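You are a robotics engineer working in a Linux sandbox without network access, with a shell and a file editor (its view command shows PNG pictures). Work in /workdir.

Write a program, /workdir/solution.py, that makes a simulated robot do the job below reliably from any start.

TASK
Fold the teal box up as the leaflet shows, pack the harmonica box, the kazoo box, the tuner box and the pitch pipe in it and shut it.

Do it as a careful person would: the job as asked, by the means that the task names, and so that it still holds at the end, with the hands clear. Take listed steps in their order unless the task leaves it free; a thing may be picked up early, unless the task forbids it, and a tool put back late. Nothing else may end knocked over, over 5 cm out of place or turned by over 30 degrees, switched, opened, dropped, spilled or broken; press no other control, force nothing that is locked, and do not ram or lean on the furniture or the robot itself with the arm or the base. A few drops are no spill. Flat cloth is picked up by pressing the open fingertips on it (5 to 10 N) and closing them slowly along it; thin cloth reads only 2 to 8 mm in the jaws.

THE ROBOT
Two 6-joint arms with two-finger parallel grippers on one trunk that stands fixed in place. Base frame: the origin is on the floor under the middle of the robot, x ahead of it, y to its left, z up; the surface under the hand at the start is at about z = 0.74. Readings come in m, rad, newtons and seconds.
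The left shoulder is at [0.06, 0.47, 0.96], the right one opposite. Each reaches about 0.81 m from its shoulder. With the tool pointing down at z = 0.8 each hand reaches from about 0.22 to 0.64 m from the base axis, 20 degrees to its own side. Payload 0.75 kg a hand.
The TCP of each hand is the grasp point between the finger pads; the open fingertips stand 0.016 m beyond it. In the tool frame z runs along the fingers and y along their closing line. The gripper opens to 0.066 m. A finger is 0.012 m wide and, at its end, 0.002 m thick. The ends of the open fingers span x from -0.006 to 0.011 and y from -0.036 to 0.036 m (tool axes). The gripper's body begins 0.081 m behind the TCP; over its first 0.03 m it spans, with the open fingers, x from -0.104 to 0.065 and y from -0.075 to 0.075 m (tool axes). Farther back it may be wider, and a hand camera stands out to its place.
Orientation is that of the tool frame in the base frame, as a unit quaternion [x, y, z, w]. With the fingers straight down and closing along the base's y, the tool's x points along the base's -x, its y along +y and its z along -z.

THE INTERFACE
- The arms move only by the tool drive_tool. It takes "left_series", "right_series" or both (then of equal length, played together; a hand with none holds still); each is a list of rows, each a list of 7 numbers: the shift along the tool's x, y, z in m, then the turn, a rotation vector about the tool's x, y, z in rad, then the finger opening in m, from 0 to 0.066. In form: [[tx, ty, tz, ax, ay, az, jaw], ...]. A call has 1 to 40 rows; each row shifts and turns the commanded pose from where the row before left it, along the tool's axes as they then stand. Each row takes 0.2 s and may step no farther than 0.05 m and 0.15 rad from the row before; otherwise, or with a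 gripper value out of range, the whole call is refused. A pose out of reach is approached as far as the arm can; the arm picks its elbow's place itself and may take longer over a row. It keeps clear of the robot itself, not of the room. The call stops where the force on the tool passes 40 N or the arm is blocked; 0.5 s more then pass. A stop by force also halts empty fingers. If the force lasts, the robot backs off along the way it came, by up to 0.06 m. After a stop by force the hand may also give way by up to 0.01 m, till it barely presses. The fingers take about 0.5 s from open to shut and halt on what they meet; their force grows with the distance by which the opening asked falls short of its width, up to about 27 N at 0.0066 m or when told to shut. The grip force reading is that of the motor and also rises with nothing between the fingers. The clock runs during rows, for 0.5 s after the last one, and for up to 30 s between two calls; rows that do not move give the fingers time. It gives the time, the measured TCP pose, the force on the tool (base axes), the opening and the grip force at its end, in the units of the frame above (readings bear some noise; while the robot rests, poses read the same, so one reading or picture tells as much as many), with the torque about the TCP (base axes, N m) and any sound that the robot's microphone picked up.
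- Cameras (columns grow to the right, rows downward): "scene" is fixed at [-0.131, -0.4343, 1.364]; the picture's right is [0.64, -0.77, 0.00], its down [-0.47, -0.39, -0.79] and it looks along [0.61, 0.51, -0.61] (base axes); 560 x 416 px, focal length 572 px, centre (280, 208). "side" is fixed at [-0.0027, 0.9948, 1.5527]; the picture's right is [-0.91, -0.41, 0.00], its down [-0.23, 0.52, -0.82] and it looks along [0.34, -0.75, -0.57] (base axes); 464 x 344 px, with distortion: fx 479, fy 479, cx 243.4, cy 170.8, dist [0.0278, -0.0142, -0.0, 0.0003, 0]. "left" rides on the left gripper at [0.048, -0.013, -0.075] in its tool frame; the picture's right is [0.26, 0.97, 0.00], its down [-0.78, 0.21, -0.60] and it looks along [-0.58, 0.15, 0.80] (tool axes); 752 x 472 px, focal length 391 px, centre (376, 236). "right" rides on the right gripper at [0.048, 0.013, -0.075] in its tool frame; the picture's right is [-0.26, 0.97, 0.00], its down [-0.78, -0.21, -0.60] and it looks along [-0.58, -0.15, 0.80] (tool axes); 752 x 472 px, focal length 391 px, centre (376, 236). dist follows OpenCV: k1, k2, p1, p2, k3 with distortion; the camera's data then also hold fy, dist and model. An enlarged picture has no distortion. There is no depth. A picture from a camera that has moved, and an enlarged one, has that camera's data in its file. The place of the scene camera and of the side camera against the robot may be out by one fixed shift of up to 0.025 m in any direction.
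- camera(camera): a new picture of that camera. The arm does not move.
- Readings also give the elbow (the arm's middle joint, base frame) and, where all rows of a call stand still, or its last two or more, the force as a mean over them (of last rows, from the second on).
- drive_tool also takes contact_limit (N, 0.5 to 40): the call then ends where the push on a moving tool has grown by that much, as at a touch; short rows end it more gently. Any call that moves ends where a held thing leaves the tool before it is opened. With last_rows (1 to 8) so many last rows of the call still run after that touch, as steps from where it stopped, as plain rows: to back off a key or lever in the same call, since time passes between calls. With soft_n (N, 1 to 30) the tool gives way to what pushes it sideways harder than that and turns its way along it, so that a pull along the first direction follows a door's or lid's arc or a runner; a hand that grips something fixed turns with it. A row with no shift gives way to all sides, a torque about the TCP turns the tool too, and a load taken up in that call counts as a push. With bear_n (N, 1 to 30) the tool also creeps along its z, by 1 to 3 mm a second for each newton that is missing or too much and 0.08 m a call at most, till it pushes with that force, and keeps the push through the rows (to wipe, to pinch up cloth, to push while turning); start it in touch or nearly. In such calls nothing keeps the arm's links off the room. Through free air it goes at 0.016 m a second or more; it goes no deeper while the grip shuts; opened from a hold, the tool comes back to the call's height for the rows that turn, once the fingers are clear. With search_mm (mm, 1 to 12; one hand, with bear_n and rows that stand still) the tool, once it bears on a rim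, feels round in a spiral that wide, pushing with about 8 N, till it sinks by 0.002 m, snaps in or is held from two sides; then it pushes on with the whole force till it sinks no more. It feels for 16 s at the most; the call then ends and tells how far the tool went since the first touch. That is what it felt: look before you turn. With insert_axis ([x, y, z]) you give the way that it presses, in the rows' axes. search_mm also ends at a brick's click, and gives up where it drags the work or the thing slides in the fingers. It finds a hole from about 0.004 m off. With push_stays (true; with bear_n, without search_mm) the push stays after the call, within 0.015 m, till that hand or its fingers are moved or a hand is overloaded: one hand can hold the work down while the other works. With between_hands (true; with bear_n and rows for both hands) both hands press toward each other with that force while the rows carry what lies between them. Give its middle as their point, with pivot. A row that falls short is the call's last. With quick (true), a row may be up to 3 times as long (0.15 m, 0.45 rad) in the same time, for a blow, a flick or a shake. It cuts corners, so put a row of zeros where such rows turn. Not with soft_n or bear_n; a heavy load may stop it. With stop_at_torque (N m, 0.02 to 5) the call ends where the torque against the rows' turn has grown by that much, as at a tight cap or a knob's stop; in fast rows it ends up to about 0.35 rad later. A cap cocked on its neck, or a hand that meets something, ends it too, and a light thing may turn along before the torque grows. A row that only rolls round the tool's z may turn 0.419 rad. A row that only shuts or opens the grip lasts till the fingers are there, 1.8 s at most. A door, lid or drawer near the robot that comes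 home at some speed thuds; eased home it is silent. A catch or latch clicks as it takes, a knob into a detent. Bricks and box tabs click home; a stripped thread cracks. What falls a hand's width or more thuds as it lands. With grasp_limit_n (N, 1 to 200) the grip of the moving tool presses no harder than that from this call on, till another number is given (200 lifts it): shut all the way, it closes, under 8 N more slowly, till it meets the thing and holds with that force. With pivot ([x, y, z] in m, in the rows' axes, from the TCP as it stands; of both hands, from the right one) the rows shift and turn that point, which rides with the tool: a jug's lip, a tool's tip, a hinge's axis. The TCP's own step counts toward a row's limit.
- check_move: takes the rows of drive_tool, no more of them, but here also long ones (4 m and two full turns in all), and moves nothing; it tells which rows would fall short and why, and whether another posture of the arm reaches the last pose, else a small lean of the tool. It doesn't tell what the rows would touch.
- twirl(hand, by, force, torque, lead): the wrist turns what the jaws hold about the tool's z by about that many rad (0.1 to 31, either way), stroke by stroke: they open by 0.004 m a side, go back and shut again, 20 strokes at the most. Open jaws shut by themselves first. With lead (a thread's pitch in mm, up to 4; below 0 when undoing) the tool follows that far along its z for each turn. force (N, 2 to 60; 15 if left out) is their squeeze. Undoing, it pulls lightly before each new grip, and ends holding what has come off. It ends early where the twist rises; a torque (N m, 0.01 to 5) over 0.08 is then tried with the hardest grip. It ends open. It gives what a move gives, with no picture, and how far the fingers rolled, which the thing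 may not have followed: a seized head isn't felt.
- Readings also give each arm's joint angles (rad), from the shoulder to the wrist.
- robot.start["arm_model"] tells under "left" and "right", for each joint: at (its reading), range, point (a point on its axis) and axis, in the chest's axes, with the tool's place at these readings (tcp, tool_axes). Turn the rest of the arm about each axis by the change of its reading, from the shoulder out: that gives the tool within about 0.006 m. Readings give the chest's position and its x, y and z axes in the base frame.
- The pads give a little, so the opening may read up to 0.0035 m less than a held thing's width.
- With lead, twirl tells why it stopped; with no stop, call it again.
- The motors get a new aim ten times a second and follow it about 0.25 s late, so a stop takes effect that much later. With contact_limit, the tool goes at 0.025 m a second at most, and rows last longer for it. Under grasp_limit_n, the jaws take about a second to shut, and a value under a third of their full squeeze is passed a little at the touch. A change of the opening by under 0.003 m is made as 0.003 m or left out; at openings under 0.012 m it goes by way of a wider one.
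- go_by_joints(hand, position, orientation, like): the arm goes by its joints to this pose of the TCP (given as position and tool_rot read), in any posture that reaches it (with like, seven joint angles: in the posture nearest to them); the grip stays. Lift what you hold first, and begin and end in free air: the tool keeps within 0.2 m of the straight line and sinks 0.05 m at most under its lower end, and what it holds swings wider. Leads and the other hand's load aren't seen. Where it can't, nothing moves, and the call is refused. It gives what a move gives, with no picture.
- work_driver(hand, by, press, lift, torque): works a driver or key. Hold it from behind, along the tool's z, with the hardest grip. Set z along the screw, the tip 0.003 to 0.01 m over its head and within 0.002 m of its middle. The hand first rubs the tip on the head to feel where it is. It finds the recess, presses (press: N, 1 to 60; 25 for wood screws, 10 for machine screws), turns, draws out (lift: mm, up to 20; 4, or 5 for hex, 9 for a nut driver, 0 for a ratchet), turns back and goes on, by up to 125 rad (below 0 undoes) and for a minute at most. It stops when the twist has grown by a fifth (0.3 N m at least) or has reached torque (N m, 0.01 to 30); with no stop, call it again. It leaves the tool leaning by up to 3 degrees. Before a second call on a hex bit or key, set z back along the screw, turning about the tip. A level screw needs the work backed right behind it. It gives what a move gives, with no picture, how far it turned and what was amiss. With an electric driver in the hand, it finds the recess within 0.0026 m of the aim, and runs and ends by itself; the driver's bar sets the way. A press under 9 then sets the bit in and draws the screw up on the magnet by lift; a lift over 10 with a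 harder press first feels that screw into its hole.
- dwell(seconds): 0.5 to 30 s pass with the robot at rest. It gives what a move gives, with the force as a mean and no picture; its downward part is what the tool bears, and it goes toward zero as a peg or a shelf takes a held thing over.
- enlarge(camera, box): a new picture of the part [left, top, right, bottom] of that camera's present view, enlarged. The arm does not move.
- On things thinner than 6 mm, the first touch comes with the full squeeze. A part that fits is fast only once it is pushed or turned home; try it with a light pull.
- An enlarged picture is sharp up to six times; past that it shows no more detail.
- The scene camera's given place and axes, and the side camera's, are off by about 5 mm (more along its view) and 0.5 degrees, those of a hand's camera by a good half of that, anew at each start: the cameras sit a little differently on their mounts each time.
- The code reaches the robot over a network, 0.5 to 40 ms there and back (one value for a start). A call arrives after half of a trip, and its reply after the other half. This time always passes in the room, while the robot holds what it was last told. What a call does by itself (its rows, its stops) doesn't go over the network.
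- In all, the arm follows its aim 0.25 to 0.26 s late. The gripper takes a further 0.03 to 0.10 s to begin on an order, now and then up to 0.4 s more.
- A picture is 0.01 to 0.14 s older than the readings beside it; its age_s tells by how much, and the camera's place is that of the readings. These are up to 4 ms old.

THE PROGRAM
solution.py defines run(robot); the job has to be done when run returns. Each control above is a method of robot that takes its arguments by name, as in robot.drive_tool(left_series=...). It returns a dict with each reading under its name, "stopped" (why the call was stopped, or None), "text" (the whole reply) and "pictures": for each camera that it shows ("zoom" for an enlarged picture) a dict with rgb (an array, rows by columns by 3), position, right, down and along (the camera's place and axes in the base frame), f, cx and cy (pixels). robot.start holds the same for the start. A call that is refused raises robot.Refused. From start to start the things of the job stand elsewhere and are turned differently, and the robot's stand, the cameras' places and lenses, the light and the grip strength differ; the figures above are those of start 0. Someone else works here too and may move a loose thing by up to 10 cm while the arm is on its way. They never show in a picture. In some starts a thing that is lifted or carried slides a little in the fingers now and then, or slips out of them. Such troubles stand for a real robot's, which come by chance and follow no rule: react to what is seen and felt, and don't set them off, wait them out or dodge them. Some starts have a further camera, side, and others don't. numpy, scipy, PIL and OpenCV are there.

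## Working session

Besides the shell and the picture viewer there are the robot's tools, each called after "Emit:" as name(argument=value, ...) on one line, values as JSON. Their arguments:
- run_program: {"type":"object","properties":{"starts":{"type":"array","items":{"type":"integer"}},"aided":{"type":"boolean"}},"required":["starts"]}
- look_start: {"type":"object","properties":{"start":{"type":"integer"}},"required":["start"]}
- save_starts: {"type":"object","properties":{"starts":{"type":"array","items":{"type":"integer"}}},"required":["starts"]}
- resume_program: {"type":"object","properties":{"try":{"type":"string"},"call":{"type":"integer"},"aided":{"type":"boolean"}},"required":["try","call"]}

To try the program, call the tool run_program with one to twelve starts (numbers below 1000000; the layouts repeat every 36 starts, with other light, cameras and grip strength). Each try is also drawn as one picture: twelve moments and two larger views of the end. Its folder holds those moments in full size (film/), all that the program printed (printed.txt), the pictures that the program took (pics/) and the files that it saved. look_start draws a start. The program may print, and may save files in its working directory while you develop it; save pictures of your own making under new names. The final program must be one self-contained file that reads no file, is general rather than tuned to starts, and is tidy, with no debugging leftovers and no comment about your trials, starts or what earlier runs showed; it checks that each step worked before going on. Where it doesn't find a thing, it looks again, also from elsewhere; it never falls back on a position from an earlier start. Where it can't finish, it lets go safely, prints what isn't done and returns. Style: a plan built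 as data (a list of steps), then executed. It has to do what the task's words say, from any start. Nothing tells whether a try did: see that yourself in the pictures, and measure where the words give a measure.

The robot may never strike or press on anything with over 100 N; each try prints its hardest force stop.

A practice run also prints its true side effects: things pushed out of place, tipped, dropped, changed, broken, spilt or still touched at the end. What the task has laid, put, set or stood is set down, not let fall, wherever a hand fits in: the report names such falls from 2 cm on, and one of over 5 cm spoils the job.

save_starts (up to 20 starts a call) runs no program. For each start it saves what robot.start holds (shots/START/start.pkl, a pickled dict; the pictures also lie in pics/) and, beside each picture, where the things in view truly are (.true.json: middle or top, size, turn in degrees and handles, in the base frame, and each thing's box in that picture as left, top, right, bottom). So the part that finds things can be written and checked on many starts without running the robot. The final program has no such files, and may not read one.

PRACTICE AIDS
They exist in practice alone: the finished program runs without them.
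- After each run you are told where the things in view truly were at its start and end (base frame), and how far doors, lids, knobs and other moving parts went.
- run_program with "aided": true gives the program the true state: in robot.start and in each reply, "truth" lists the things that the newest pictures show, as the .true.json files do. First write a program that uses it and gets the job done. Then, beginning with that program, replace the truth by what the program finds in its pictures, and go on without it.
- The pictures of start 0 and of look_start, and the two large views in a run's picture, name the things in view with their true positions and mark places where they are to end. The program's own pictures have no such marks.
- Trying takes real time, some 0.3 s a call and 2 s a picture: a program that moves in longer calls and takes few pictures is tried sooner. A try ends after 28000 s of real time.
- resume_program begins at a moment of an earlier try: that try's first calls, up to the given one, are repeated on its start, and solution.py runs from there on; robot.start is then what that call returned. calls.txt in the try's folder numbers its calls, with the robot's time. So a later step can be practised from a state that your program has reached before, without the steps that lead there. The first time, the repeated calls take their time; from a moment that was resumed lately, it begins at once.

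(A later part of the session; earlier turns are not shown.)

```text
truly, at the start (base frame, m): teal box middle [0.45, 0.209, 0.741], turned 20.0 degrees; harmonica box middle [0.44, -0.085, 0.759], turned -93.0 degrees; teal box inside top [0.449, 0.211, 0.743], turned 20.0 degrees; kazoo box middle [0.513, -0.086, 0.759], turned -90.0 degrees; tuner box middle [0.365, -0.084, 0.759], turned -96.0 degrees; pitch pipe middle [0.59, -0.087, 0.757], turned -91.0 degrees; teal box left side middle [0.337, 0.168, 0.741], turned to 0.0 degrees (shut 90.0, open 0.0); teal box left front ear middle [0.372, 0.072, 0.741], turned to -0.0 degrees (shut 90.0, open 0.0); teal box left back ear middle [0.303, 0.263, 0.741], turned to 0.0 degrees (shut 90.0, open 0.0); teal box front wall middle [0.484, 0.115, 0.741], turned to -0.0 degrees (shut 90.0, open 0.0); teal box wall top middle [0.494, 0.089, 0.741], turned to -0.0 degrees (shut 90.0, open 0.0); teal box back wall middle [0.416, 0.304, 0.741], turned to -0.0 degrees (shut 90.0, open 0.0); teal box inner wall middle [0.503, 0.064, 0.741], turned to 0.0 degrees (shut 90.0, open 0.0); teal box left lid wing middle [0.279, 0.359, 0.741], turned to 0.0 degrees (shut 90.0, open 0.0); teal box lid middle [0.383, 0.394, 0.741], turned to 0.0 degrees (shut 90.0, open 0.0); teal box right side middle [0.564, 0.25, 0.741], turned to 0.0 degrees (shut 90.0, open 0.0)
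truly, at the end (base frame, m): teal box middle [0.363, 0.094, 0.741], turned -19.0 degrees; teal box inside top [0.364, 0.096, 0.743], turned -19.0 degrees; goods board middle [0.48, -0.086, 0.744], turned -91.0 degrees; teal box left back ear middle [0.322, 0.187, 0.766], turned to 89.6 degrees (shut 90.0, open 0.0); teal box wall top middle [0.339, 0.025, 0.789], turned to 91.5 degrees (shut 90.0, open 0.0); teal box front wall middle [0.338, 0.022, 0.766], turned to 89.4 degrees (shut 90.0, open 0.0); teal box back wall middle [0.389, 0.167, 0.766], turned to 89.6 degrees (shut 90.0, open 0.0); teal box inner wall middle [0.34, 0.029, 0.766], turned to 87.7 degrees (shut 90.0, open 0.0); recorder foot joint middle [0.38, 0.68, 0.762], turned -90.0 degrees; teal box lid flap middle [0.342, 0.032, 0.763], turned to 87.0 degrees (shut 90.0, open 0.0); teal box left lid wing middle [0.278, 0.128, 0.768], turned to 89.6 degrees (shut 90.0, open 0.0); teal box left front ear middle [0.275, 0.047, 0.766], turned to 89.6 degrees (shut 90.0, open 0.0); teal box left side middle [0.272, 0.126, 0.766], turned to 89.5 degrees (shut 90.0, open 0.0); teal box lid middle [0.365, 0.099, 0.786], turned to 93.1 degrees (shut 90.0, open 0.0); teal box right back ear middle [0.454, 0.14, 0.766], turned to 89.6 degrees (shut 90.0, open 0.0); teal box right side middle [0.455, 0.062, 0.766], turned to 89.5 degrees (shut 90.0, open 0.0)
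truly, parts that move: teal box left side turns from 90 (shut) to 0 (open) degrees: 0 at the start, 0 to 146.8 on the way, 89.5 at the end; teal box left front ear turns from 90 (shut) to 0 (open) degrees: -0 at the start, -20.8 to 145 on the way, 89.6 at the end; teal box left back ear turns from 90 (shut) to 0 (open) degrees: 0 at the start, -21 to 169.8 on the way, 89.6 at the end; teal box front wall turns from 90 (shut) to 0 (open) degrees: -0 at the start, -3 to 92.1 on the way, 89.4 at the end; teal box wall top turns from 90 (shut) to 0 (open) degrees: -0 at the start, -0.1 to 97.3 on the way, 91.5 at the end; teal box back wall turns from 90 (shut) to 0 (open) degrees: -0 at the start, -1.5 to 90.5 on the way, 89.6 at the end; teal box inner wall turns from 90 (shut) to 0 (open) degrees: 0 at the start, 0 to 109.7 on the way, 87.7 at the end; teal box left lid wing turns from 90 (shut) to 0 (open) degrees: 0 at the start, 0 to 164.5 on the way, 89.6 at the end

start 63: the program ran to its end; ended at 1370 s after 1593 calls; force stops 2, the hardest at 40 N; side effects: none; picture: runs/064_start63/film.png
truly, at the start (base frame, m): teal box middle [0.467, 0.196, 0.741], turned -8.0 degrees; harmonica box middle [0.442, -0.085, 0.759], turned 88.0 degrees; teal box inside top [0.467, 0.197, 0.743], turned -8.0 degrees; kazoo box middle [0.369, -0.085, 0.759], turned 91.0 degrees; tuner box middle [0.517, -0.086, 0.759], turned 85.0 degrees; pitch pipe middle [0.292, -0.084, 0.757], turned 90.0 degrees; goods board middle [0.402, -0.085, 0.744], turned 90.0 degrees; teal box left front ear middle [0.333, 0.112, 0.741], turned to -0.0 degrees (shut 90.0, open 0.0); teal box inner wall middle [0.444, 0.042, 0.741], turned to 0.0 degrees (shut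 90.0, open 0.0); teal box left side middle [0.348, 0.213, 0.741], turned to 0.0 degrees (shut 90.0, open 0.0); teal box wall top middle [0.448, 0.069, 0.741], turned to -0.0 degrees (shut 90.0, open 0.0); teal box front wall middle [0.452, 0.096, 0.741], turned to -0.0 degrees (shut 90.0, open 0.0); teal box left back ear middle [0.363, 0.312, 0.741], turned to 0.0 degrees (shut 90.0, open 0.0); teal box right front ear middle [0.571, 0.077, 0.741], turned to -0.0 degrees (shut 90.0, open 0.0); teal box back wall middle [0.482, 0.295, 0.741], turned to -0.0 degrees (shut 90.0, open 0.0)
truly, at the end (base frame, m): teal box middle [0.357, 0.095, 0.741], turned -20.0 degrees; harmonica box middle [0.409, 0.083, 0.754], turned 72.0 degrees; teal box inside top [0.358, 0.097, 0.743], turned -20.0 degrees; kazoo box middle [0.366, 0.096, 0.754], turned 71.0 degrees; tuner box middle [0.326, 0.144, 0.754], turned 70.0 degrees; pitch pipe middle [0.301, 0.076, 0.752], turned 99.0 degrees; goods board middle [0.402, -0.085, 0.744], turned 90.0 degrees; teal box left back ear middle [0.317, 0.188, 0.766], turned to 89.6 degrees (shut 90.0, open 0.0); teal box wall top middle [0.332, 0.026, 0.79], turned to 90.5 degrees (shut 90.0, open 0.0); teal box right front ear middle [0.395, 0.003, 0.766], turned to 89.6 degrees (shut 90.0, open 0.0); recorder foot joint middle [0.329, 0.68, 0.762], turned -90.0 degrees; teal box back wall middle [0.384, 0.167, 0.766], turned to 89.9 degrees (shut 90.0, open 0.0); teal box front wall middle [0.331, 0.023, 0.766], turned to 89.4 degrees (shut 90.0, open 0.0); teal box inner wall middle [0.333, 0.03, 0.766], turned to 88.7 degrees (shut 90.0, open 0.0); teal box lid flap middle [0.335, 0.033, 0.763], turned to 87.4 degrees (shut 90.0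, open 0.0); teal box left lid wing middle [0.272, 0.13, 0.768], turned to 90.4 degrees (shut 90.0, open 0.0)
truly, parts that move: teal box left front ear turns from 90 (shut) to 0 (open) degrees: -0 at the start, -21.1 to 147.1 on the way, 89.6 at the end; teal box inner wall turns from 90 (shut) to 0 (open) degrees: 0 at the start, -0.4 to 108 on the way, 88.7 at the end; teal box left side turns from 90 (shut) to 0 (open) degrees: 0 at the start, 0 to 145.2 on the way, 89.5 at the end; teal box wall top turns from 90 (shut) to 0 (open) degrees: -0 at the start, -0.1 to 93.9 on the way, 90.5 at the end; teal box front wall turns from 90 (shut) to 0 (open) degrees: -0 at the start, -3.2 to 92 on the way, 89.4 at the end; teal box left back ear turns from 90 (shut) to 0 (open) degrees: 0 at the start, -21.3 to 169.6 on the way, 89.6 at the end; teal box right front ear turns from 90 (shut) to 0 (open) degrees: -0 at the start, -21 to 144 on the way, 89.6 at the end; teal box back wall turns from 90 (shut) to 0 (open) degrees: -0 at the start, -1.1 to 90.5 on the way, 89.9 at the end

start 71: the program ran to its end; ended at 1372 s after 1538 calls; force stops 1, the hardest at 40 N; side effects: none; picture: runs/064_start71/film.png
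truly, at the start (base frame, m): teal box middle [0.45, 0.138, 0.741], turned -14.0 degrees; harmonica box middle [0.431, -0.151, 0.759], turned -118.0 degrees; teal box inside top [0.451, 0.14, 0.743], turned -14.0 degrees; kazoo box middle [0.496, -0.184, 0.759], turned -115.0 degrees; tuner box middle [0.364, -0.117, 0.759], turned -121.0 degrees; pitch pipe middle [0.565, -0.219, 0.757], turned -117.0 degrees; teal box left side middle [0.333, 0.167, 0.741], turned to 0.0 degrees (shut 90.0, open 0.0); teal box left front ear middle [0.309, 0.068, 0.741], turned to -0.0 degrees (shut 90.0, open 0.0); teal box left back ear middle [0.357, 0.265, 0.741], turned to 0.0 degrees (shut 90.0, open 0.0); goods board middle [0.467, -0.169, 0.744], turned -117.0 degrees; teal box front wall middle [0.426, 0.041, 0.741], turned to -0.0 degrees (shut 90.0, open 0.0); teal box wall top middle [0.419, 0.014, 0.741], turned to -0.0 degrees (shut 90.0, open 0.0); teal box back wall middle [0.475, 0.236, 0.741], turned to -0.0 degrees (shut 90.0, open 0.0); teal box inner wall middle [0.413, -0.012, 0.741], turned to 0.0 degrees (shut 90.0, open 0.0); teal box left lid wing middle [0.391, 0.358, 0.741], turned to 0.0 degrees (shut 90.0, open 0.0); teal box right side middle [0.567, 0.109, 0.741], turned to 0.0 degrees (shut 90.0, open 0.0)
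truly, at the end (base frame, m): teal box middle [0.36, 0.084, 0.741], turned -22.0 degrees; harmonica box middle [0.411, 0.067, 0.754], turned -111.0 degrees; teal box inside top [0.36, 0.086, 0.743], turned -22.0 degrees; kazoo box middle [0.366, 0.083, 0.754], turned -112.0 degrees; tuner box middle [0.327, 0.132, 0.754], turned -111.0 degrees; pitch pipe middle [0.302, 0.07, 0.752], turned -75.0 degrees; goods board middle [0.467, -0.169, 0.744], turned -117.0 degrees; recorder foot joint middle [0.38, 0.63, 0.762], turned -90.0 degrees; teal box left back ear middle [0.322, 0.178, 0.766], turned to 89.5 degrees (shut 90.0, open 0.0); teal box wall top middle [0.333, 0.016, 0.789], turned to 92.2 degrees (shut 90.0, open 0.0); teal box right front ear middle [0.395, -0.009, 0.766], turned to 89.6 degrees (shut 90.0, open 0.0); teal box front wall middle [0.331, 0.013, 0.766], turned to 89.4 degrees (shut 90.0, open 0.0); teal box inner wall middle [0.334, 0.019, 0.766], turned to 86.9 degrees (shut 90.0, open 0.0); teal box lid flap middle [0.335, 0.023, 0.763], turned to 86.7 degrees (shut 90.0, open 0.0); teal box back wall middle [0.388, 0.156, 0.766], turned to 89.3 degrees (shut 90.0, open 0.0); recorder middle joint middle [0.317, 0.705, 0.76], turned -90.0 degrees
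truly, parts that move: teal box left side turns from 90 (shut) to 0 (open) degrees: 0 at the start, 0 to 149.3 on the way, 89.5 at the end; teal box left front ear turns from 90 (shut) to 0 (open) degrees: -0 at the start, -27.9 to 145.7 on the way, 89.6 at the end; teal box left back ear turns from 90 (shut) to 0 (open) degrees: 0 at the start, -28 to 169.2 on the way, 89.5 at the end; teal box front wall turns from 90 (shut) to 0 (open) degrees: -0 at the start, -3.5 to 91.9 on the way, 89.4 at the end; teal box wall top turns from 90 (shut) to 0 (open) degrees: -0 at the start, -0.1 to 92.9 on the way, 92.2 at the end; teal box back wall turns from 90 (shut) to 0 (open) degrees: -0 at the start, -1.2 to 90.5 on the way, 89.3 at the end; teal box inner wall turns from 90 (shut) to 0 (open) degrees: 0 at the start, 0 to 110 on the way, 86.9 at the end; teal box left lid wing turns from 90 (shut) to 0 (open) degrees: 0 at the start, 0 to 161.1 on the way, 87.8 at the end

start 73: the program ran to its end; ended at 1422 s after 1603 calls; force stops 1, the hardest at 40 N; side effects: none; picture: runs/064_start73/film.png
truly, at the start (base frame, m): teal box middle [0.447, 0.097, 0.741], turned 31.0 degrees; harmonica box middle [0.436, -0.191, 0.759], turned -112.0 degrees; teal box inside top [0.446, 0.098, 0.743], turned 31.0 degrees; kazoo box middle [0.504, -0.216, 0.759], turned -109.0 degrees; tuner box middle [0.365, -0.165, 0.759], turned -115.0 degrees; pitch pipe middle [0.577, -0.243, 0.757], turned -110.0 degrees; teal box left back ear middle [0.293, 0.122, 0.741], turned to 0.0 degrees (shut 90.0, open 0.0); teal box left side middle [0.343, 0.035, 0.741], turned to 0.0 degrees (shut 90.0, open 0.0); goods board middle [0.473, -0.205, 0.744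], turned -110.0 degrees; teal box back wall middle [0.396, 0.184, 0.741], turned to -0.0 degrees (shut 90.0, open 0.0); teal box left lid wing middle [0.251, 0.212, 0.741], turned to 0.0 degrees (shut 90.0, open 0.0); teal box lid middle [0.348, 0.266, 0.741], turned to -0.0 degrees (shut 90.0, open 0.0); teal box left front ear middle [0.395, -0.053, 0.741], turned to -0.0 degrees (shut 90.0, open 0.0); teal box front wall middle [0.498, 0.01, 0.741], turned to -0.0 degrees (shut 90.0, open 0.0); teal box wall top middle [0.512, -0.014, 0.741], turned to -0.0 degrees (shut 90.0, open 0.0); teal box right back ear middle [0.5, 0.244, 0.741], turned to 0.0 degrees (shut 90.0, open 0.0)
truly, at the end (base frame, m): teal box middle [0.363, 0.085, 0.741], turned -21.0 degrees; harmonica box middle [0.416, 0.073, 0.754], turned -110.0 degrees; teal box inside top [0.363, 0.087, 0.743], turned -21.0 degrees; kazoo box middle [0.372, 0.084, 0.754], turned -111.0 degrees; tuner box middle [0.332, 0.132, 0.754], turned -110.0 degrees; pitch pipe middle [0.308, 0.068, 0.752], turned -64.0 degrees; goods board middle [0.473, -0.205, 0.744], turned -110.0 degrees; recorder foot joint middle [0.38, 0.58, 0.762], turned -90.0 degrees; recorder middle joint middle [0.317, 0.655, 0.76], turned -90.0 degrees; teal box left back ear middle [0.324, 0.179, 0.766], turned to 89.6 degrees (shut 90.0, open 0.0); teal box wall top middle [0.336, 0.017, 0.789], turned to 91.7 degrees (shut 90.0, open 0.0); teal box right front ear middle [0.399, -0.007, 0.766], turned to 89.6 degrees (shut 90.0, open 0.0); teal box front wall middle [0.335, 0.014, 0.766], turned to 89.4 degrees (shut 90.0, open 0.0); recorder rest middle [0.35, 0.655, 0.746], turned -90.0 degrees; teal box inner wall middle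 [0.338, 0.02, 0.766], turned to 87.5 degrees (shut 90.0, open 0.0); teal box lid flap middle [0.339, 0.024, 0.763], turned to 87.5 degrees (shut 90.0, open 0.0)
truly, parts that move: teal box left back ear turns from 90 (shut) to 0 (open) degrees: 0 at the start, -16.8 to 171.9 on the way, 89.6 at the end; teal box left side turns from 90 (shut) to 0 (open) degrees: 0 at the start, 0 to 143.9 on the way, 89.5 at the end; teal box back wall turns from 90 (shut) to 0 (open) degrees: -0 at the start, -1.4 to 90.5 on the way, 90 at the end; teal box left lid wing turns from 90 (shut) to 0 (open) degrees: 0 at the start, 0 to 162.3 on the way, 88.4 at the end; teal box lid turns from 90 (shut) to 0 (open) degrees: -0 at the start, -0.4 to 92.7 on the way, 92.7 at the end; teal box left front ear turns from 90 (shut) to 0 (open) degrees: -0 at the start, -16.8 to 147.2 on the way, 89.6 at the end; teal box front wall turns from 90 (shut) to 0 (open) degrees: -0 at the start, -3 to 93.6 on the way, 89.4 at the end; teal box wall top turns from 90 (shut) to 0 (open) degrees: -0 at the start, -0.1 to 97.1 on the way, 91.7 at the end

start 74: the program ran to its end; ended at 1344 s after 1490 calls; force stops 2, the hardest at 40 N; side effects: none; picture: runs/064_start74/film.png
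truly, at the start (base frame, m): teal box middle [0.399, 0.106, 0.741], turned 19.0 degrees; harmonica box middle [0.383, -0.19, 0.759], turned -88.0 degrees; teal box inside top [0.398, 0.107, 0.743], turned 19.0 degrees; kazoo box middle [0.456, -0.186, 0.759], turned -85.0 degrees; tuner box middle [0.309, -0.195, 0.759], turned -91.0 degrees; pitch pipe middle [0.533, -0.181, 0.757], turned -86.0 degrees; teal box left side middle [0.285, 0.066, 0.741], turned to 0.0 degrees (shut 90.0, open 0.0); teal box left front ear middle [0.318, -0.031, 0.741], turned to -0.0 degrees (shut 90.0, open 0.0); teal box left back ear middle [0.252, 0.161, 0.741], turned to 0.0 degrees (shut 90.0, open 0.0); goods board middle [0.423, -0.188, 0.744], turned -86.0 degrees; teal box front wall middle [0.432, 0.01, 0.741], turned to -0.0 degrees (shut 90.0, open 0.0); teal box back wall middle [0.366, 0.201, 0.741], turned to -0.0 degrees (shut 90.0, open 0.0); teal box wall top middle [0.441, -0.016, 0.741], turned to -0.0 degrees (shut 90.0, open 0.0); teal box inner wall middle [0.449, -0.041, 0.741], turned to -0.0 degrees (shut 90.0, open 0.0); teal box left lid wing middle [0.229, 0.258, 0.741], turned to 0.0 degrees (shut 90.0, open 0.0); teal box lid middle [0.334, 0.291, 0.741], turned to 0.0 degrees (shut 90.0, open 0.0)
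truly, at the end (base frame, m): teal box middle [0.357, 0.085, 0.741], turned -20.0 degrees; harmonica box middle [0.409, 0.074, 0.754], turned -109.0 degrees; kazoo box middle [0.365, 0.082, 0.754], turned -109.0 degrees; tuner box middle [0.325, 0.132, 0.754], turned -109.0 degrees; pitch pipe middle [0.301, 0.069, 0.752], turned -48.0 degrees; goods board middle [0.423, -0.188, 0.744], turned -86.0 degrees; recorder foot joint middle [0.331, 0.54, 0.763], turned -90.0 degrees; recorder middle joint middle [0.268, 0.614, 0.76], turned -90.0 degrees; recorder rest middle [0.301, 0.615, 0.746], turned -90.0 degrees; recorder head joint middle [0.33, 0.657, 0.763], turned -90.0 degrees; teal box wall top middle [0.332, 0.016, 0.789], turned to 92.6 degrees (shut 90.0, open 0.0); teal box front wall middle [0.331, 0.013, 0.766], turned to 89.4 degrees (shut 90.0, open 0.0); teal box inner wall middle [0.333, 0.02, 0.766], turned to 86.6 degrees (shut 90.0, open 0.0); teal box lid flap middle [0.334, 0.023, 0.763], turned to 86.8 degrees (shut 90.0, open 0.0); teal box back wall middle [0.384, 0.157, 0.766], turned to 89.4 degrees (shut 90.0, open 0.0); recorder case middle [0.485, 0.61, 0.749], turned -90.0 degrees
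truly, parts that move: teal box left side turns from 90 (shut) to 0 (open) degrees: 0 at the start, 0 to 145.1 on the way, 89.5 at the end; teal box left front ear turns from 90 (shut) to 0 (open) degrees: -0 at the start, -17.4 to 147.3 on the way, 89.6 at the end; teal box left back ear turns from 90 (shut) to 0 (open) degrees: 0 at the start, -17.6 to 169.4 on the way, 89.5 at the end; teal box front wall turns from 90 (shut) to 0 (open) degrees: -0 at the start, -3.7 to 92.9 on the way, 89.4 at the end; teal box back wall turns from 90 (shut) to 0 (open) degrees: -0 at the start, -1 to 90.5 on the way, 89.4 at the end; teal box wall top turns from 90 (shut) to 0 (open) degrees: -0 at the start, -0.1 to 97.4 on the way, 92.6 at the end; teal box inner wall turns from 90 (shut) to 0 (open) degrees: -0 at the start, -1.3 to 109.4 on the way, 86.6 at the end; teal box left lid wing turns from 90 (shut) to 0 (open) degrees: 0 at the start, 0 to 167.5 on the way, 89.9 at the end

start 77: the program ran to its end; ended at 1347 s after 1530 calls; force stops 2, the hardest at 40 N; side effects: none; picture: runs/064_start77/film.png
truly, at the start (base frame, m): teal box middle [0.521, 0.237, 0.741], turned 5.0 degrees; harmonica box middle [0.402, -0.121, 0.759], turned -77.0 degrees; teal box inside top [0.521, 0.238, 0.743], turned 5.0 degrees; kazoo box middle [0.473, -0.103, 0.759], turned -74.0 degrees; tuner box middle [0.33, -0.14, 0.759], turned -80.0 degrees; pitch pipe middle [0.548, -0.084, 0.757], turned -76.0 degrees; goods board middle [0.441, -0.112, 0.744], turned -76.0 degrees; teal box left front ear middle [0.41, 0.124, 0.741], turned to -0.0 degrees (shut 90.0, open 0.0); teal box left side middle [0.401, 0.226, 0.741], turned to 0.0 degrees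 (shut 90.0, open 0.0); teal box inner wall middle [0.535, 0.082, 0.741], turned to 0.0 degrees (shut 90.0, open 0.0); teal box wall top middle [0.533, 0.109, 0.741], turned to -0.0 degrees (shut 90.0, open 0.0); teal box front wall middle [0.53, 0.136, 0.741], turned to -0.0 degrees (shut 90.0, open 0.0); teal box left back ear middle [0.392, 0.326, 0.741], turned to 0.0 degrees (shut 90.0, open 0.0)
truly, at the end (base frame, m): teal box middle [0.357, 0.085, 0.741], turned -21.0 degrees; harmonica box middle [0.407, 0.068, 0.754], turned -111.0 degrees; teal box inside top [0.358, 0.087, 0.743], turned -21.0 degrees; kazoo box middle [0.364, 0.085, 0.754], turned -111.0 degrees; tuner box middle [0.327, 0.132, 0.754], turned -110.0 degrees; pitch pipe middle [0.301, 0.068, 0.752], turned -44.0 degrees; goods board middle [0.441, -0.112, 0.744], turned -76.0 degrees; teal box left back ear middle [0.318, 0.178, 0.766], turned to 89.5 degrees (shut 90.0, open 0.0); teal box wall top middle [0.332, 0.016, 0.789], turned to 93.1 degrees (shut 90.0, open 0.0); teal box right front ear middle [0.395, -0.007, 0.766], turned to 89.6 degrees (shut 90.0, open 0.0); teal box front wall middle [0.33, 0.013, 0.766], turned to 89.4 degrees (shut 90.0, open 0.0); teal box inner wall middle [0.333, 0.02, 0.766], turned to 86.0 degrees (shut 90.0, open 0.0); teal box lid flap middle [0.334, 0.024, 0.763], turned to 86.2 degrees (shut 90.0, open 0.0); recorder foot joint middle [0.379, 0.68, 0.762], turned -90.0 degrees; teal box back wall middle [0.385, 0.157, 0.766], turned to 88.9 degrees (shut 90.0, open 0.0); teal box left lid wing middle [0.272, 0.121, 0.768], turned to 89.2 degrees (shut 90.0, open 0.0)
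truly, parts that move: teal box left front ear turns from 90 (shut) to 0 (open) degrees: -0 at the start, -17 to 146 on the way, 89.6 at the end; teal box left side turns from 90 (shut) to 0 (open) degrees: 0 at the start, 0 to 143.6 on the way, 89.6 at the end; teal box inner wall turns from 90 (shut) to 0 (open) degrees: 0 at the start, -0.2 to 110.8 on the way, 86 at the end; teal box wall top turns from 90 (shut) to 0 (open) degrees: -0 at the start, -0.1 to 95.5 on the way, 93.1 at the end; teal box front wall turns from 90 (shut) to 0 (open) degrees: -0 at the start, -2.4 to 92.8 on the way, 89.4 at the end; teal box left back ear turns from 90 (shut) to 0 (open) degrees: 0 at the start, -17.1 to 172 on the way, 89.5 at the end; teal box back wall turns from 90 (shut) to 0 (open) degrees: -0 at the start, -1 to 90.5 on the way, 88.9 at the end; teal box left lid wing turns from 90 (shut) to 0 (open) degrees: 0 at the start, 0 to 163.3 on the way, 89.2 at the end

start 79: the program ran to its end; ended at 1385 s after 1643 calls; force stops 2, the hardest at 40 N; side effects: none; picture: runs/064_start79/film.png
truly, at the start (base frame, m): teal box middle [0.395, 0.158, 0.741], turned -20.0 degrees; harmonica box middle [0.379, -0.142, 0.759], turned -110.0 degrees; teal box inside top [0.396, 0.159, 0.743], turned -20.0 degrees; kazoo box middle [0.448, -0.164, 0.759], turned -107.0 degrees; tuner box middle [0.308, -0.119, 0.759], turned -113.0 degrees; pitch pipe middle [0.522, -0.188, 0.757], turned -108.0 degrees; teal box front wall middle [0.36, 0.063, 0.741], turned to -0.0 degrees (shut 90.0, open 0.0); teal box left front ear middle [0.247, 0.104, 0.741], turned to -0.0 degrees (shut 90.0, open 0.0); teal box wall top middle [0.351, 0.037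, 0.741], turned to -0.0 degrees (shut 90.0, open 0.0); teal box left side middle [0.282, 0.2, 0.741], turned to 0.0 degrees (shut 90.0, open 0.0); teal box inner wall middle [0.341, 0.012, 0.741], turned to 0.0 degrees (shut 90.0, open 0.0); teal box back wall middle [0.43, 0.252, 0.741], turned to -0.0 degrees (shut 90.0, open 0.0); teal box left back ear middle [0.317, 0.294, 0.741], turned to 0.0 degrees (shut 90.0, open 0.0); teal box right front ear middle [0.473, 0.02, 0.741], turned to -0.0 degrees (shut 90.0, open 0.0); teal box right side middle [0.508, 0.116, 0.741], turned to 0.0 degrees (shut 90.0, open 0.0); goods board middle [0.417, -0.154, 0.744], turned -108.0 degrees
truly, at the end (base frame, m): teal box middle [0.354, 0.086, 0.741], turned -19.0 degrees; harmonica box middle [0.407, 0.073, 0.754], turned -107.0 degrees; teal box inside top [0.354, 0.087, 0.743], turned -19.0 degrees; kazoo box middle [0.364, 0.085, 0.754], turned -109.0 degrees; tuner box middle [0.324, 0.133, 0.754], turned -108.0 degrees; pitch pipe middle [0.301, 0.069, 0.752], turned -68.0 degrees; goods board middle [0.417, -0.154, 0.744], turned -108.0 degrees; recorder foot joint middle [0.33, 0.63, 0.762], turned -90.0 degrees; teal box wall top middle [0.33, 0.016, 0.789], turned to 93.7 degrees (shut 90.0, open 0.0); teal box left back ear middle [0.312, 0.178, 0.766], turned to 89.4 degrees (shut 90.0, open 0.0); teal box right front ear middle [0.394, -0.006, 0.766], turned to 89.6 degrees (shut 90.0, open 0.0); teal box front wall middle [0.329, 0.013, 0.766], turned to 89.4 degrees (shut 90.0, open 0.0); teal box inner wall middle [0.331, 0.02, 0.765], turned to 85.5 degrees (shut 90.0, open 0.0); teal box lid flap middle [0.333, 0.024, 0.766], turned to 85.8 degrees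 (shut 90.0, open 0.0); teal box back wall middle [0.379, 0.159, 0.766], turned to 87.5 degrees (shut 90.0, open 0.0); recorder middle joint middle [0.267, 0.705, 0.76], turned -90.0 degrees
truly, parts that move: teal box front wall turns from 90 (shut) to 0 (open) degrees: -0 at the start, -2.7 to 92.9 on the way, 89.4 at the end; teal box left front ear turns from 90 (shut) to 0 (open) degrees: -0 at the start, -17.1 to 145.6 on the way, 89.6 at the end; teal box wall top turns from 90 (shut) to 0 (open) degrees: -0 at the start, -0.1 to 95.1 on the way, 93.7 at the end; teal box left side turns from 90 (shut) to 0 (open) degrees: 0 at the start, 0 to 142.4 on the way, 89.7 at the end; teal box inner wall turns from 90 (shut) to 0 (open) degrees: 0 at the start, -0.4 to 110.2 on the way, 85.5 at the end; teal box back wall turns from 90 (shut) to 0 (open) degrees: -0 at the start, -1 to 90.5 on the way, 87.5 at the end; teal box left back ear turns from 90 (shut) to 0 (open) degrees: 0 at the start, -17.4 to 170.1 on the way, 89.4 at the end; teal box right front ear turns from 90 (shut) to 0 (open) degrees: -0 at the start, -12.4 to 146.5 on the way, 89.6 at the end

start 80: the program ran to its end; ended at 1393 s after 1630 calls; force stops 3, the hardest at 40 N; side effects: none; picture: runs/064_start80/film.png
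truly, at the start (base frame, m): teal box middle [0.405, 0.213, 0.741], turned -18.0 degrees; harmonica box middle [0.407, -0.137, 0.759], turned 130.0 degrees; teal box inside top [0.405, 0.214, 0.743], turned -18.0 degrees; kazoo box middle [0.353, -0.185, 0.759], turned 133.0 degrees; tuner box middle [0.464, -0.087, 0.759], turned 127.0 degrees; pitch pipe middle [0.295, -0.236, 0.757], turned 132.0 degrees; teal box wall top middle [0.365, 0.091, 0.741], turned to -0.0 degrees (shut 90.0, open 0.0); teal box inner wall middle [0.357, 0.065, 0.741], turned to -0.0 degrees (shut 90.0, open 0.0); teal box front wall middle [0.374, 0.117, 0.741], turned to -0.0 degrees (shut 90.0, open 0.0); teal box left front ear middle [0.259, 0.152, 0.741], turned to -0.0 degrees (shut 90.0, open 0.0); teal box right front ear middle [0.488, 0.078, 0.741], turned to -0.0 degrees (shut 90.0, open 0.0); teal box left side middle [0.29, 0.25, 0.741], turned to 0.0 degrees (shut 90.0, open 0.0); teal box right side middle [0.52, 0.176, 0.741], turned to 0.0 degrees (shut 90.0, open 0.0); goods board middle [0.377, -0.164, 0.744], turned 132.0 degrees; teal box back wall middle [0.436, 0.309, 0.741], turned to -0.0 degrees (shut 90.0, open 0.0); teal box left back ear middle [0.321, 0.345, 0.741], turned to 0.0 degrees (shut 90.0, open 0.0)
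truly, at the end (base frame, m): teal box middle [0.352, 0.091, 0.741], turned -21.0 degrees; harmonica box middle [0.403, 0.075, 0.754], turned 70.0 degrees; teal box inside top [0.353, 0.092, 0.743], turned -21.0 degrees; kazoo box middle [0.359, 0.086, 0.754], turned 70.0 degrees; tuner box middle [0.317, 0.133, 0.754], turned 70.0 degrees; pitch pipe middle [0.295, 0.075, 0.752], turned 156.0 degrees; goods board middle [0.377, -0.163, 0.744], turned 132.0 degrees; recorder foot joint middle [0.28, 0.63, 0.762], turned -90.0 degrees; teal box left back ear middle [0.313, 0.184, 0.766], turned to 89.4 degrees (shut 90.0, open 0.0); teal box wall top middle [0.326, 0.022, 0.789], turned to 94.3 degrees (shut 90.0, open 0.0); teal box right front ear middle [0.39, -0.002, 0.766], turned to 89.6 degrees (shut 90.0, open 0.0); teal box front wall middle [0.325, 0.019, 0.766], turned to 89.4 degrees (shut 90.0, open 0.0); teal box inner wall middle [0.328, 0.025, 0.765], turned to 84.8 degrees (shut 90.0, open 0.0); teal box lid flap middle [0.329, 0.03, 0.767], turned to 86.0 degrees (shut 90.0, open 0.0); teal box back wall middle [0.38, 0.163, 0.766], turned to 87.4 degrees (shut 90.0, open 0.0); teal box left front ear middle [0.263, 0.046, 0.766], turned to 89.6 degrees (shut 90.0, open 0.0)
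truly, parts that move: teal box wall top turns from 90 (shut) to 0 (open) degrees: -0 at the start, -0.1 to 94.9 on the way, 94.3 at the end; teal box inner wall turns from 90 (shut) to 0 (open) degrees: -0 at the start, -1.2 to 108.9 on the way, 84.8 at the end; teal box front wall turns from 90 (shut) to 0 (open) degrees: -0 at the start, -3.9 to 92.7 on the way, 89.4 at the end; teal box left front ear turns from 90 (shut) to 0 (open) degrees: -0 at the start, -23.1 to 146.4 on the way, 89.6 at the end; teal box right front ear turns from 90 (shut) to 0 (open) degrees: -0 at the start, -24.3 to 144.8 on the way, 89.6 at the end; teal box left side turns from 90 (shut) to 0 (open) degrees: 0 at the start, 0 to 147.9 on the way, 89.7 at the end; teal box right side turns from 90 (shut) to 0 (open) degrees: 0 at the start, 0 to 147.2 on the way, 89.7 at the end; teal box back wall turns from 90 (shut) to 0 (open) degrees: -0 at the start, -1 to 90.5 on the way, 87.4 at the end

start 82: the program ran to its end; ended at 1415 s after 1610 calls; force stops 2, the hardest at 40 N; side effects: none; picture: runs/064_start82/film.png
truly, at the start (base frame, m): teal box middle [0.354, 0.142, 0.741], turned -11.0 degrees; harmonica box middle [0.426, -0.177, 0.759], turned 67.0 degrees; teal box inside top [0.354, 0.144, 0.743], turned -11.0 degrees; kazoo box middle [0.358, -0.15, 0.759], turned 70.0 degrees; tuner box middle [0.496, -0.205, 0.759], turned 64.0 degrees; pitch pipe middle [0.287, -0.121, 0.757], turned 68.0 degrees; teal box front wall middle [0.334, 0.043, 0.741], turned to -0.0 degrees (shut 90.0, open 0.0); teal box wall top middle [0.329, 0.016, 0.741], turned to -0.0 degrees (shut 90.0, open 0.0); teal box inner wall middle [0.324, -0.01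, 0.741], turned to 0.0 degrees (shut 90.0, open 0.0); teal box left front ear middle [0.216, 0.065, 0.741], turned to -0.0 degrees (shut 90.0, open 0.0); teal box left side middle [0.236, 0.165, 0.741], turned to 0.0 degrees (shut 90.0, open 0.0); teal box right front ear middle [0.452, 0.018, 0.741], turned to -0.0 degrees (shut 90.0, open 0.0); teal box right side middle [0.472, 0.119, 0.741], turned to 0.0 degrees (shut 90.0, open 0.0); teal box back wall middle [0.374, 0.241, 0.741], turned to -0.0 degrees (shut 90.0, open 0.0); teal box left back ear middle [0.255, 0.264, 0.741], turned to 0.0 degrees (shut 90.0, open 0.0); teal box right back ear middle [0.492, 0.217, 0.741], turned to 0.0 degrees (shut 90.0, open 0.0)
truly, at the end (base frame, m): teal box middle [0.347, 0.083, 0.741], turned -20.0 degrees; harmonica box middle [0.397, 0.067, 0.754], turned 69.0 degrees; teal box inside top [0.348, 0.085, 0.743], turned -20.0 degrees; kazoo box middle [0.355, 0.086, 0.754], turned 69.0 degrees; tuner box middle [0.314, 0.13, 0.754], turned 71.0 degrees; pitch pipe middle [0.291, 0.069, 0.752], turned 81.0 degrees; goods board middle [0.389, -0.162, 0.744], turned 68.0 degrees; recorder foot joint middle [0.33, 0.63, 0.762], turned -90.0 degrees; teal box wall top middle [0.322, 0.014, 0.789], turned to 93.0 degrees (shut 90.0, open 0.0); teal box left back ear middle [0.307, 0.176, 0.766], turned to 89.4 degrees (shut 90.0, open 0.0); teal box front wall middle [0.321, 0.011, 0.766], turned to 89.4 degrees (shut 90.0, open 0.0); teal box inner wall middle [0.323, 0.018, 0.766], turned to 86.1 degrees (shut 90.0, open 0.0); teal box lid flap middle [0.325, 0.022, 0.763], turned to 84.8 degrees (shut 90.0, open 0.0); teal box back wall middle [0.374, 0.156, 0.766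], turned to 87.7 degrees (shut 90.0, open 0.0); teal box left front ear middle [0.259, 0.038, 0.766], turned to 89.6 degrees (shut 90.0, open 0.0); recorder middle joint middle [0.267, 0.705, 0.76], turned -90.0 degrees
truly, parts that move: teal box front wall turns from 90 (shut) to 0 (open) degrees: -0 at the start, -3.5 to 92.4 on the way, 89.4 at the end; teal box wall top turns from 90 (shut) to 0 (open) degrees: -0 at the start, -0.2 to 97.1 on the way, 93 at the end; teal box inner wall turns from 90 (shut) to 0 (open) degrees: 0 at the start, -1.4 to 110.2 on the way, 86.1 at the end; teal box left front ear turns from 90 (shut) to 0 (open) degrees: -0 at the start, -25.3 to 148.2 on the way, 89.6 at the end; teal box left side turns from 90 (shut) to 0 (open) degrees: 0 at the start, 0 to 148.6 on the way, 89.7 at the end; teal box right front ear turns from 90 (shut) to 0 (open) degrees: -0 at the start, -26.5 to 146.3 on the way, 89.6 at the end; teal box right side turns from 90 (shut) to 0 (open) degrees: 0 at the start, 0 to 147.9 on the way, 89.6 at the end; teal box back wall turns from 90 (shut) to 0 (open) degrees: -0 at the start, -1.3 to 90.5 on the way, 87.7 at the end
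```

```bash
cd /workdir && cp final_062.py solution.py && for d in runs/064_*; do echo "$d $(grep -c TROUBLE $d/log.txt) $(grep '== END' $d/log.txt | cut -c1-150)"; done; grep -h MARGIN runs/064_*/log.txt | awk '{k=$3; for(i=4;i<=NF;i++) k=k" "$i; a[k]=a[k]" "$2} END{for(k in a) print k,"=>",a[k]}' | sort | cut -c1-220
```

```text
runs/064_start26 0 1367 == END box 360,86,-20 LS=90 RS=89 FW=89 BW=90 LF=90 RF=90 LB=90 RB=90 WT=92 IW=88 LID=93 FL=87 LW=88 RW=93 
runs/064_start62 0 1454 == END box 360,98,-18 LS=90 RS=89 FW=89 BW=90 LF=90 RF=90 LB=90 RB=90 WT=91 IW=88 LID=93 FL=88 LW=92 RW=92 
runs/064_start63 0 1370 == END box 357,95,-20 LS=90 RS=89 FW=89 BW=90 LF=90 RF=90 LB=90 RB=90 WT=90 IW=89 LID=93 FL=87 LW=90 RW=95 
runs/064_start65 0 1358 == END box 377,132,-20 LS=90 RS=90 FW=89 BW=89 LF=90 RF=90 LB=90 RB=90 WT=93 IW=86 LID=94 FL=86 LW=90 RW=95 
runs/064_start69 0 1470 == END box 363,94,-19 LS=90 RS=90 FW=89 BW=90 LF=90 RF=90 LB=90 RB=90 WT=92 IW=88 LID=93 FL=87 LW=90 RW=93 
runs/064_start71 0 1372 == END box 360,84,-22 LS=90 RS=89 FW=89 BW=89 LF=90 RF=90 LB=90 RB=90 WT=92 IW=87 LID=93 FL=87 LW=88 RW=92 
runs/064_start73 0 1422 == END box 363,85,-21 LS=90 RS=89 FW=89 BW=90 LF=90 RF=90 LB=90 RB=90 WT=92 IW=88 LID=93 FL=88 LW=88 RW=95 
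runs/064_start74 0 1344 == END box 357,85,-20 LS=90 RS=90 FW=89 BW=89 LF=90 RF=90 LB=90 RB=90 WT=93 IW=87 LID=93 FL=87 LW=90 RW=93 
runs/064_start77 0 1347 == END box 357,85,-21 LS=90 RS=90 FW=89 BW=89 LF=90 RF=90 LB=90 RB=90 WT=93 IW=86 LID=94 FL=86 LW=89 RW=92 
runs/064_start79 0 1385 == END box 354,86,-19 LS=90 RS=90 FW=89 BW=88 LF=90 RF=90 LB=89 RB=89 WT=94 IW=86 LID=94 FL=86 LW=92 RW=93 
runs/064_start80 0 1393 == END box 352,91,-21 LS=90 RS=90 FW=89 BW=87 LF=90 RF=90 LB=89 RB=89 WT=94 IW=85 LID=94 FL=86 LW=92 RW=92 
runs/064_start82 0 1415 == END box 347,83,-20 LS=90 RS=90 FW=89 BW=88 LF=90 RF=90 LB=89 RB=89 WT=93 IW=86 LID=95 FL=85 LW=92 RW=94 
```

```bash
cd /workdir && grep -c MARGIN runs/064_*/log.txt | tr '\n' ' '; echo; for s in 26 62 65 79; do awk '{if($4=="check_move"&&p=="check_move")n++; p=$4} END{print n" repeated check_move"}' runs/064_start$s/calls.txt; done; awk '{if($4=="check_move"&&p=="check_move")printf "%d ",$2; p=$4}' runs/064_start26/calls.txt; echo; grep "== " runs/064_start26/log.txt | cut -c1-40 | tr '\n' '|'; echo; grep -h "STOP" runs/064_*/log.txt | sed 's/[0-9.]\+/N/g' | sort | uniq -c | sort -rn | head; grep -h "bears right" runs/064_*/log.txt | grep "push 10" | awk '{print $5}' | tr '\n' ' '
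```

```text
runs/064_start26/log.txt:0 runs/064_start62/log.txt:0 runs/064_start63/log.txt:0 runs/064_start65/log.txt:0 runs/064_start69/log.txt:0 runs/064_start71/log.txt:0 runs/064_start73/log.txt:0 runs/064_start74/log.txt:0 runs/064_start77/log.txt:0 runs/064_start79/log.txt:0 runs/064_start80/log.txt:0 runs/064_start82/log.txt:0 
102 repeated check_move
98 repeated check_move
98 repeated check_move
112 repeated check_move
373 373 377 377 378 378 379 379 379 379 381 381 383 383 392 392 394 394 398 398 400 400 438 438 443 443 445 445 447 447 447 447 450 450 458 458 460 460 464 464 466 466 569 569 570 570 575 575 577 577 579 579 581 581 583 583 585 585 592 592 593 593 595 595 596 596 597 597 599 599 600 600 601 601 692 692 697 697 700 700 702 702 728 728 734 734 737 737 738 738 1313 1313 1317 1317 1322 1322 1324 1324 1325 1325 1326 1326 
0 == 0 find the blank box 477,229,23 |0 == 1 sight the left hand box 477,229,2|33 == 2 sight the right hand box 477,229|60 == 3 find the board box 477,229,23 |77 == 4 raise the left side box 477,229,|198 == 5 raise the right side box 472,22|341 == 6 turn the left front ear in box |415 == 7 turn the right front ear in box|485 == 8 bend the inner wall box 374,196|538 == 9 raise the front wall and roll t|630 == 10 press the tabs home box 377,19|656 == 11 turn the left back ear in box |710 == 12 turn the right back ear in box|746 == 13 fold the left wing box 427,119|877 == 14 fold the right wing box 418,11|977 == 15 fold the flap box 406,124,3 LS|1052 == 16 raise the back wall box 406,1|1126 == 17 pack the harmonica box box 35|1166 == 18 pack the kazoo box box 361,88|1206 == 19 pack the tuner box box 362,88|1243 == 20 pack the pitch pipe box 362,8|1283 == 21 see that all is packed box 36|1291 == 22 shut the lid box 360,87,-20 L|1367 == END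 box 360,86,-20 LS=90 RS=89 F|
     18    STOP stopped in row N (left hand): the held thing left the tool; the commanded pose is now the measured one
     15    STOP stopped in row N (left hand): the force on the tool passed its limit at N N (the readings are from after the
     10    STOP stopped in row N (left hand): the force on the tool passed its limit at N N (the readings are from after the 
      3    STOP stopped in row N (right hand): the held thing left the tool; the commanded pose is now the measured one
7.9 7.6 8.5 7.3 6.7 7.5 8.3 7.9 7.0 7.2 7.2 7.7 8.4 7.3 5.6 5.9 5.7 5.8 5.5 5.3 6.6 6.1 
```

```bash
cd /workdir && sed -n 1012,1215p job.py
```

```text
         'pitch pipe': ((48, 48, 19), metal_score, (-46, -34), 18, 0, (-9, 7))}


def in_box(job, p):
    return (np.abs(job.box.local(p)[:2]) < [96, 76]).all()


def resting_at(job, p, yaw):
    """The frame of a thing that lies at p: on the board, in the box or on the table."""
    return Frame(p, yaw, TABLE + (0.003 if in_box(job, p) else 0.008 * (overlap(job, p[None]) > -5)))


def spot_good(job, name, views, near, radius, turns, cell):
    """Where a thing is in that view which shows it best, or None."""
    size, score = GOODS[name][:2]
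    solid, yaws = near.solid(*size), np.arange(-turns, turns + 1, 1500 * cell)
    if size[0] == size[1]:
        solid, yaws = near.all([(24 * cos(a), 24 * sin(a), size[2]) for a in range(0, 360, 15)]), [0]
    for view in views:
        for ground in (job.board.solid(300, 130, 8), job.box.solid(190, 150, 45)):
            view.paint(view.coloured_ground, ground, 1)
        view.paint(view.open, job.box.sub(0, -73, 0).solid(197, 10, 51), 0, 7)
    shift, yaw, merit = max((match([view], [solid], score, near.at(0, 0, size[2]), radius, yaws, cell) for view in views),
                            key=lambda result: result[2])
    found = resting_at(job, near.p + shift, near.yaw + yaw)
    job.report_good(name, found, merit, cell)  #D
    return found if merit > 0.3 else None


def search(job, name, wide):
    """Look over the board for a thing, or more widely round about it and into the box."""
    spots = [job.board.at(x, y) for x in (-90, 90) for y in ((-90, 90) if wide else (0,))] + [job.box.p] * (wide > 0)
    views = []
    for P in spots:
        try:
            job.gaze('right', P, 190 + 30 * wide, job.heading('right', P) + 50 * (wide > 1), -5)
        except Unreachable:
            continue
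        views.append(job.view('right'))
    middle = resting_at(job, job.board.p + (job.box.p - job.board.p) * 0.3 * (wide > 0), 0)
    return views and spot_good(job, name, views, middle, 0.2 + 0.07 * wide, 90, 0.004)


def find_good(job, name):
    """Look closely at a thing where it was left, or where a search finds it, till it stands in the middle of the picture."""
    size, found = GOODS[name][0], job.goods.pop(name, None)
    for wide in (0, 1, 2):
        found = found or search(job, name, wide)
        for _ in range(3):
            if not found:
                break
            heading = job.heading('right', found.p)
            near = Frame(found.p, heading - 90 if size[0] == size[1] else (found.yaw - heading + 160) % 180 - 160 + heading, found.p[2])
            try:
                job.gaze('right', near.at(0, 0, size[2]), 105, near.yaw + 90, -10)
            except Unreachable:
                break
            view = job.view('right')
            found = spot_good(job, name, [view], near, 0.12, 90, 0.004)
            found = found and spot_good(job, name, [view], found, 0.012, 9, 0.001)
            if found and np.linalg.norm(found.p - near.p) < 0.02 and abs(found.yaw - near.yaw) < 20:
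                return found
        found = None
    raise Failed('cannot find the ' + name)


def astride_good(F, tilt, z=0, gap=0, pace=None):
    R = F.R @ Rx(tilt) @ Rz(90) @ DOWN
    return tcp(F.at(0, 0, 8 + z), R), R, min(66, gap) / 1000, None, pace


def over_wall(F):
    return 78 - 1000 * (F.p[2] - TABLE)


def least_tilt(job, F, spare=0.018):
    return next((tilt for tilt in range(0, 46, 3)
                 if job.can('right', [astride_good(F, tilt, z) for z in (0, over_wall(F))], spare)), 90)


def grip_for(job, here):
    """The most upright grip that reaches a thing, turned against it if need be; gives its frame and tilt."""
    toward = np.sign(job.heading('right', here.p) - 90 - here.yaw)
    for spare in (0.018, 0.01, 0.003):
        for skew, most in ((0, 30), (10, 33), (20, 45), (27, 45)):
            grip = here.sub(0, 0, toward * skew)
            tilt = least_tilt(job, grip, spare)
            if tilt <= most:
                return grip, tilt
    return None, 90


def take(job, size, grip, tilt, misses):
    """Grip a thing and lift it; tells whether it is held. After a miss the fingers keep closer to it."""
    wide = size[0] + (14 if in_box(job, grip.p) else (26, 14, 8)[misses % 3])
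    job.go('right', astride_good(grip, tilt, over_wall(grip), wide))
    job.move('right', astride_good(grip, tilt, 25, wide))
    job.settle('right')
    job.move('right', astride_good(grip, tilt, 0, wide, 0.012))
    if grip.local(job.tip('right'))[2] < size[2] - 5:
        job.move('right', *[astride_good(grip, tilt)] * 2, grasp_limit_n=200)
        job.state('  gripped', 'tilt %d gap %.1f grip %.0f' % (tilt, job.gap('right'), job.last['right_grip_force']))  #D
        if 15 < job.gap('right') < size[0] + 6:
            job.move('right', astride_good(grip, tilt, over_wall(grip)), holding=True)
            return job.gap('right') > 15
    job.move('right', astride_good(grip, tilt, 4, wide), astride_good(grip, tilt, over_wall(grip), wide))
    return False


def lift_over(job, there, tilt):
    """Carry what is held to above a place, high over the wall in case it sags in the fingers."""
    past = there.sub(0, min(0, -34 - job.box.local(there.p)[1]), 0)
    for higher in (35, 20):
        if job.can('right', [astride_good(past, tilt, over_wall(past) + higher)], 0.004):
            job.rise('right', higher / 1000)
            job.travel('right', astride_good(past, tilt, over_wall(past) + higher), holding=True)
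            break
    if job.gap('right') > 15:
        job.travel('right', astride_good(there, tilt, over_wall(there)), holding=True)


def set_down(job, there, tilt):
    """Lower what is held and let go of it, unless it is lost on the way."""
    job.move('right', astride_good(there, tilt, 28), holding=True)
    job.settle('right')
    job.move('right', astride_good(there, tilt, 5, 0, 0.012), astride_good(there, tilt, 0, 0, 0.003), holding=True)
    loose = job.gap('right') + 7
    job.move('right', *[astride_good(there, tilt, 0, loose)] * 2, astride_good(there, tilt, 25, loose, 0.012),
             astride_good(there, tilt, over_wall(there) + 10, loose))


def place_in_box(job, name):
    there = job.box.sub(*GOODS[name][2], 0)
    return Frame(there.p, there.yaw, TABLE + 0.003)


def lies_right(job, name, found):
    (size, *_, (before, behind)), there = GOODS[name], place_in_box(job, name)
    off, turned = there.local(found.p), abs((found.yaw - there.yaw + 90) % 180 - 90) * (size[0] != size[1])
    return abs(off[0]) + size[1] / 2 * sin(turned) < 13 and before < off[1] < behind


def stays_put(job):
    """Whether the left camera, posted behind the lid, still finds the box where it was."""
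    before = job.box
    job.stir(0.002)
    return job.look('left') and np.linalg.norm(job.box.p - before.p) < 0.02


def pack(job, name):
    """Bring a thing to its place in the box; tells whether it got there.

    One that lies far away is first set down where another one lay. One that is hemmed in is left till the others are gone."""
    (size, _, _, steepest, farthest, _), misses = GOODS[name], 0
    job.inspect('left', (0, 80, 30), height=220, heading=-90)
    for attempt in range(6):
        here = find_good(job, name)
        before = next((before for before in (0, farthest / 2) if steepest - 6 >= max(
            least_tilt(job, F.sub(0, -before, 0)) for F in (here, place_in_box(job, name)))), farthest)
        grip, tilt = grip_for(job, here.sub(0, -before, 0))
        if grip is None and not in_box(job, here.p):
            raise Failed('the %s is out of reach' % name)
        job.goods[name] = here
        if in_box(job, here.p) and (lies_right(job, name, here) or attempt > 2 or grip is None):
            return True
        there = place_in_box(job, name).sub(0, -before, 0)
        needed = min(least_tilt(job, there), max(steepest, least_tilt(job, there, 0.004)))
        if needed > steepest + 9:
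            raise Failed('the box is out of reach')
        stages = [F for F in job.cleared if least_tilt(job, F) < tilt - 6]
        direct = tilt <= steepest + 6 or attempt > 1 or not stages
        if not direct:
            there = min(stages, key=lambda F: least_tilt(job, F)).sub(0, -before, 0)
        if not take(job, size, grip, max(tilt, needed - 4) if direct else tilt, misses):
            misses += 1
            continue
        tilt = max(needed, min(tilt, steepest)) if direct else tilt
        lift_over(job, there, tilt)
        if job.gap('right') < 15:
            job.goods[name] = resting_at(job, job.tip('right'), here.yaw)
            continue
        if direct and not stays_put(job):
            job.go('right', astride_good(grip, tilt, over_wall(grip)))
            set_down(job, grip, tilt)
            raise Failed('the box is not where it was')
        set_down(job, there, tilt)
        job.stir()
        job.goods[name] = there.sub(0, before, 0)
        if direct and not in_box(job, here.p):
            job.cleared.append(here)
    return False


def check_goods(job):
    job.inspect('right', (0, 0, 20), height=130)
    view = job.view('right')
    for name in GOODS:
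        found = spot_good(job, name, [view], place_in_box(job, name), 0.06, 90, 0.003)
        if not (found and in_box(job, found.p)) and not pack(job, name):
            raise Failed('the %s does not get into the box' % name)
    job.park('left')


# What is done, where the box has to stand for it, and how.
```

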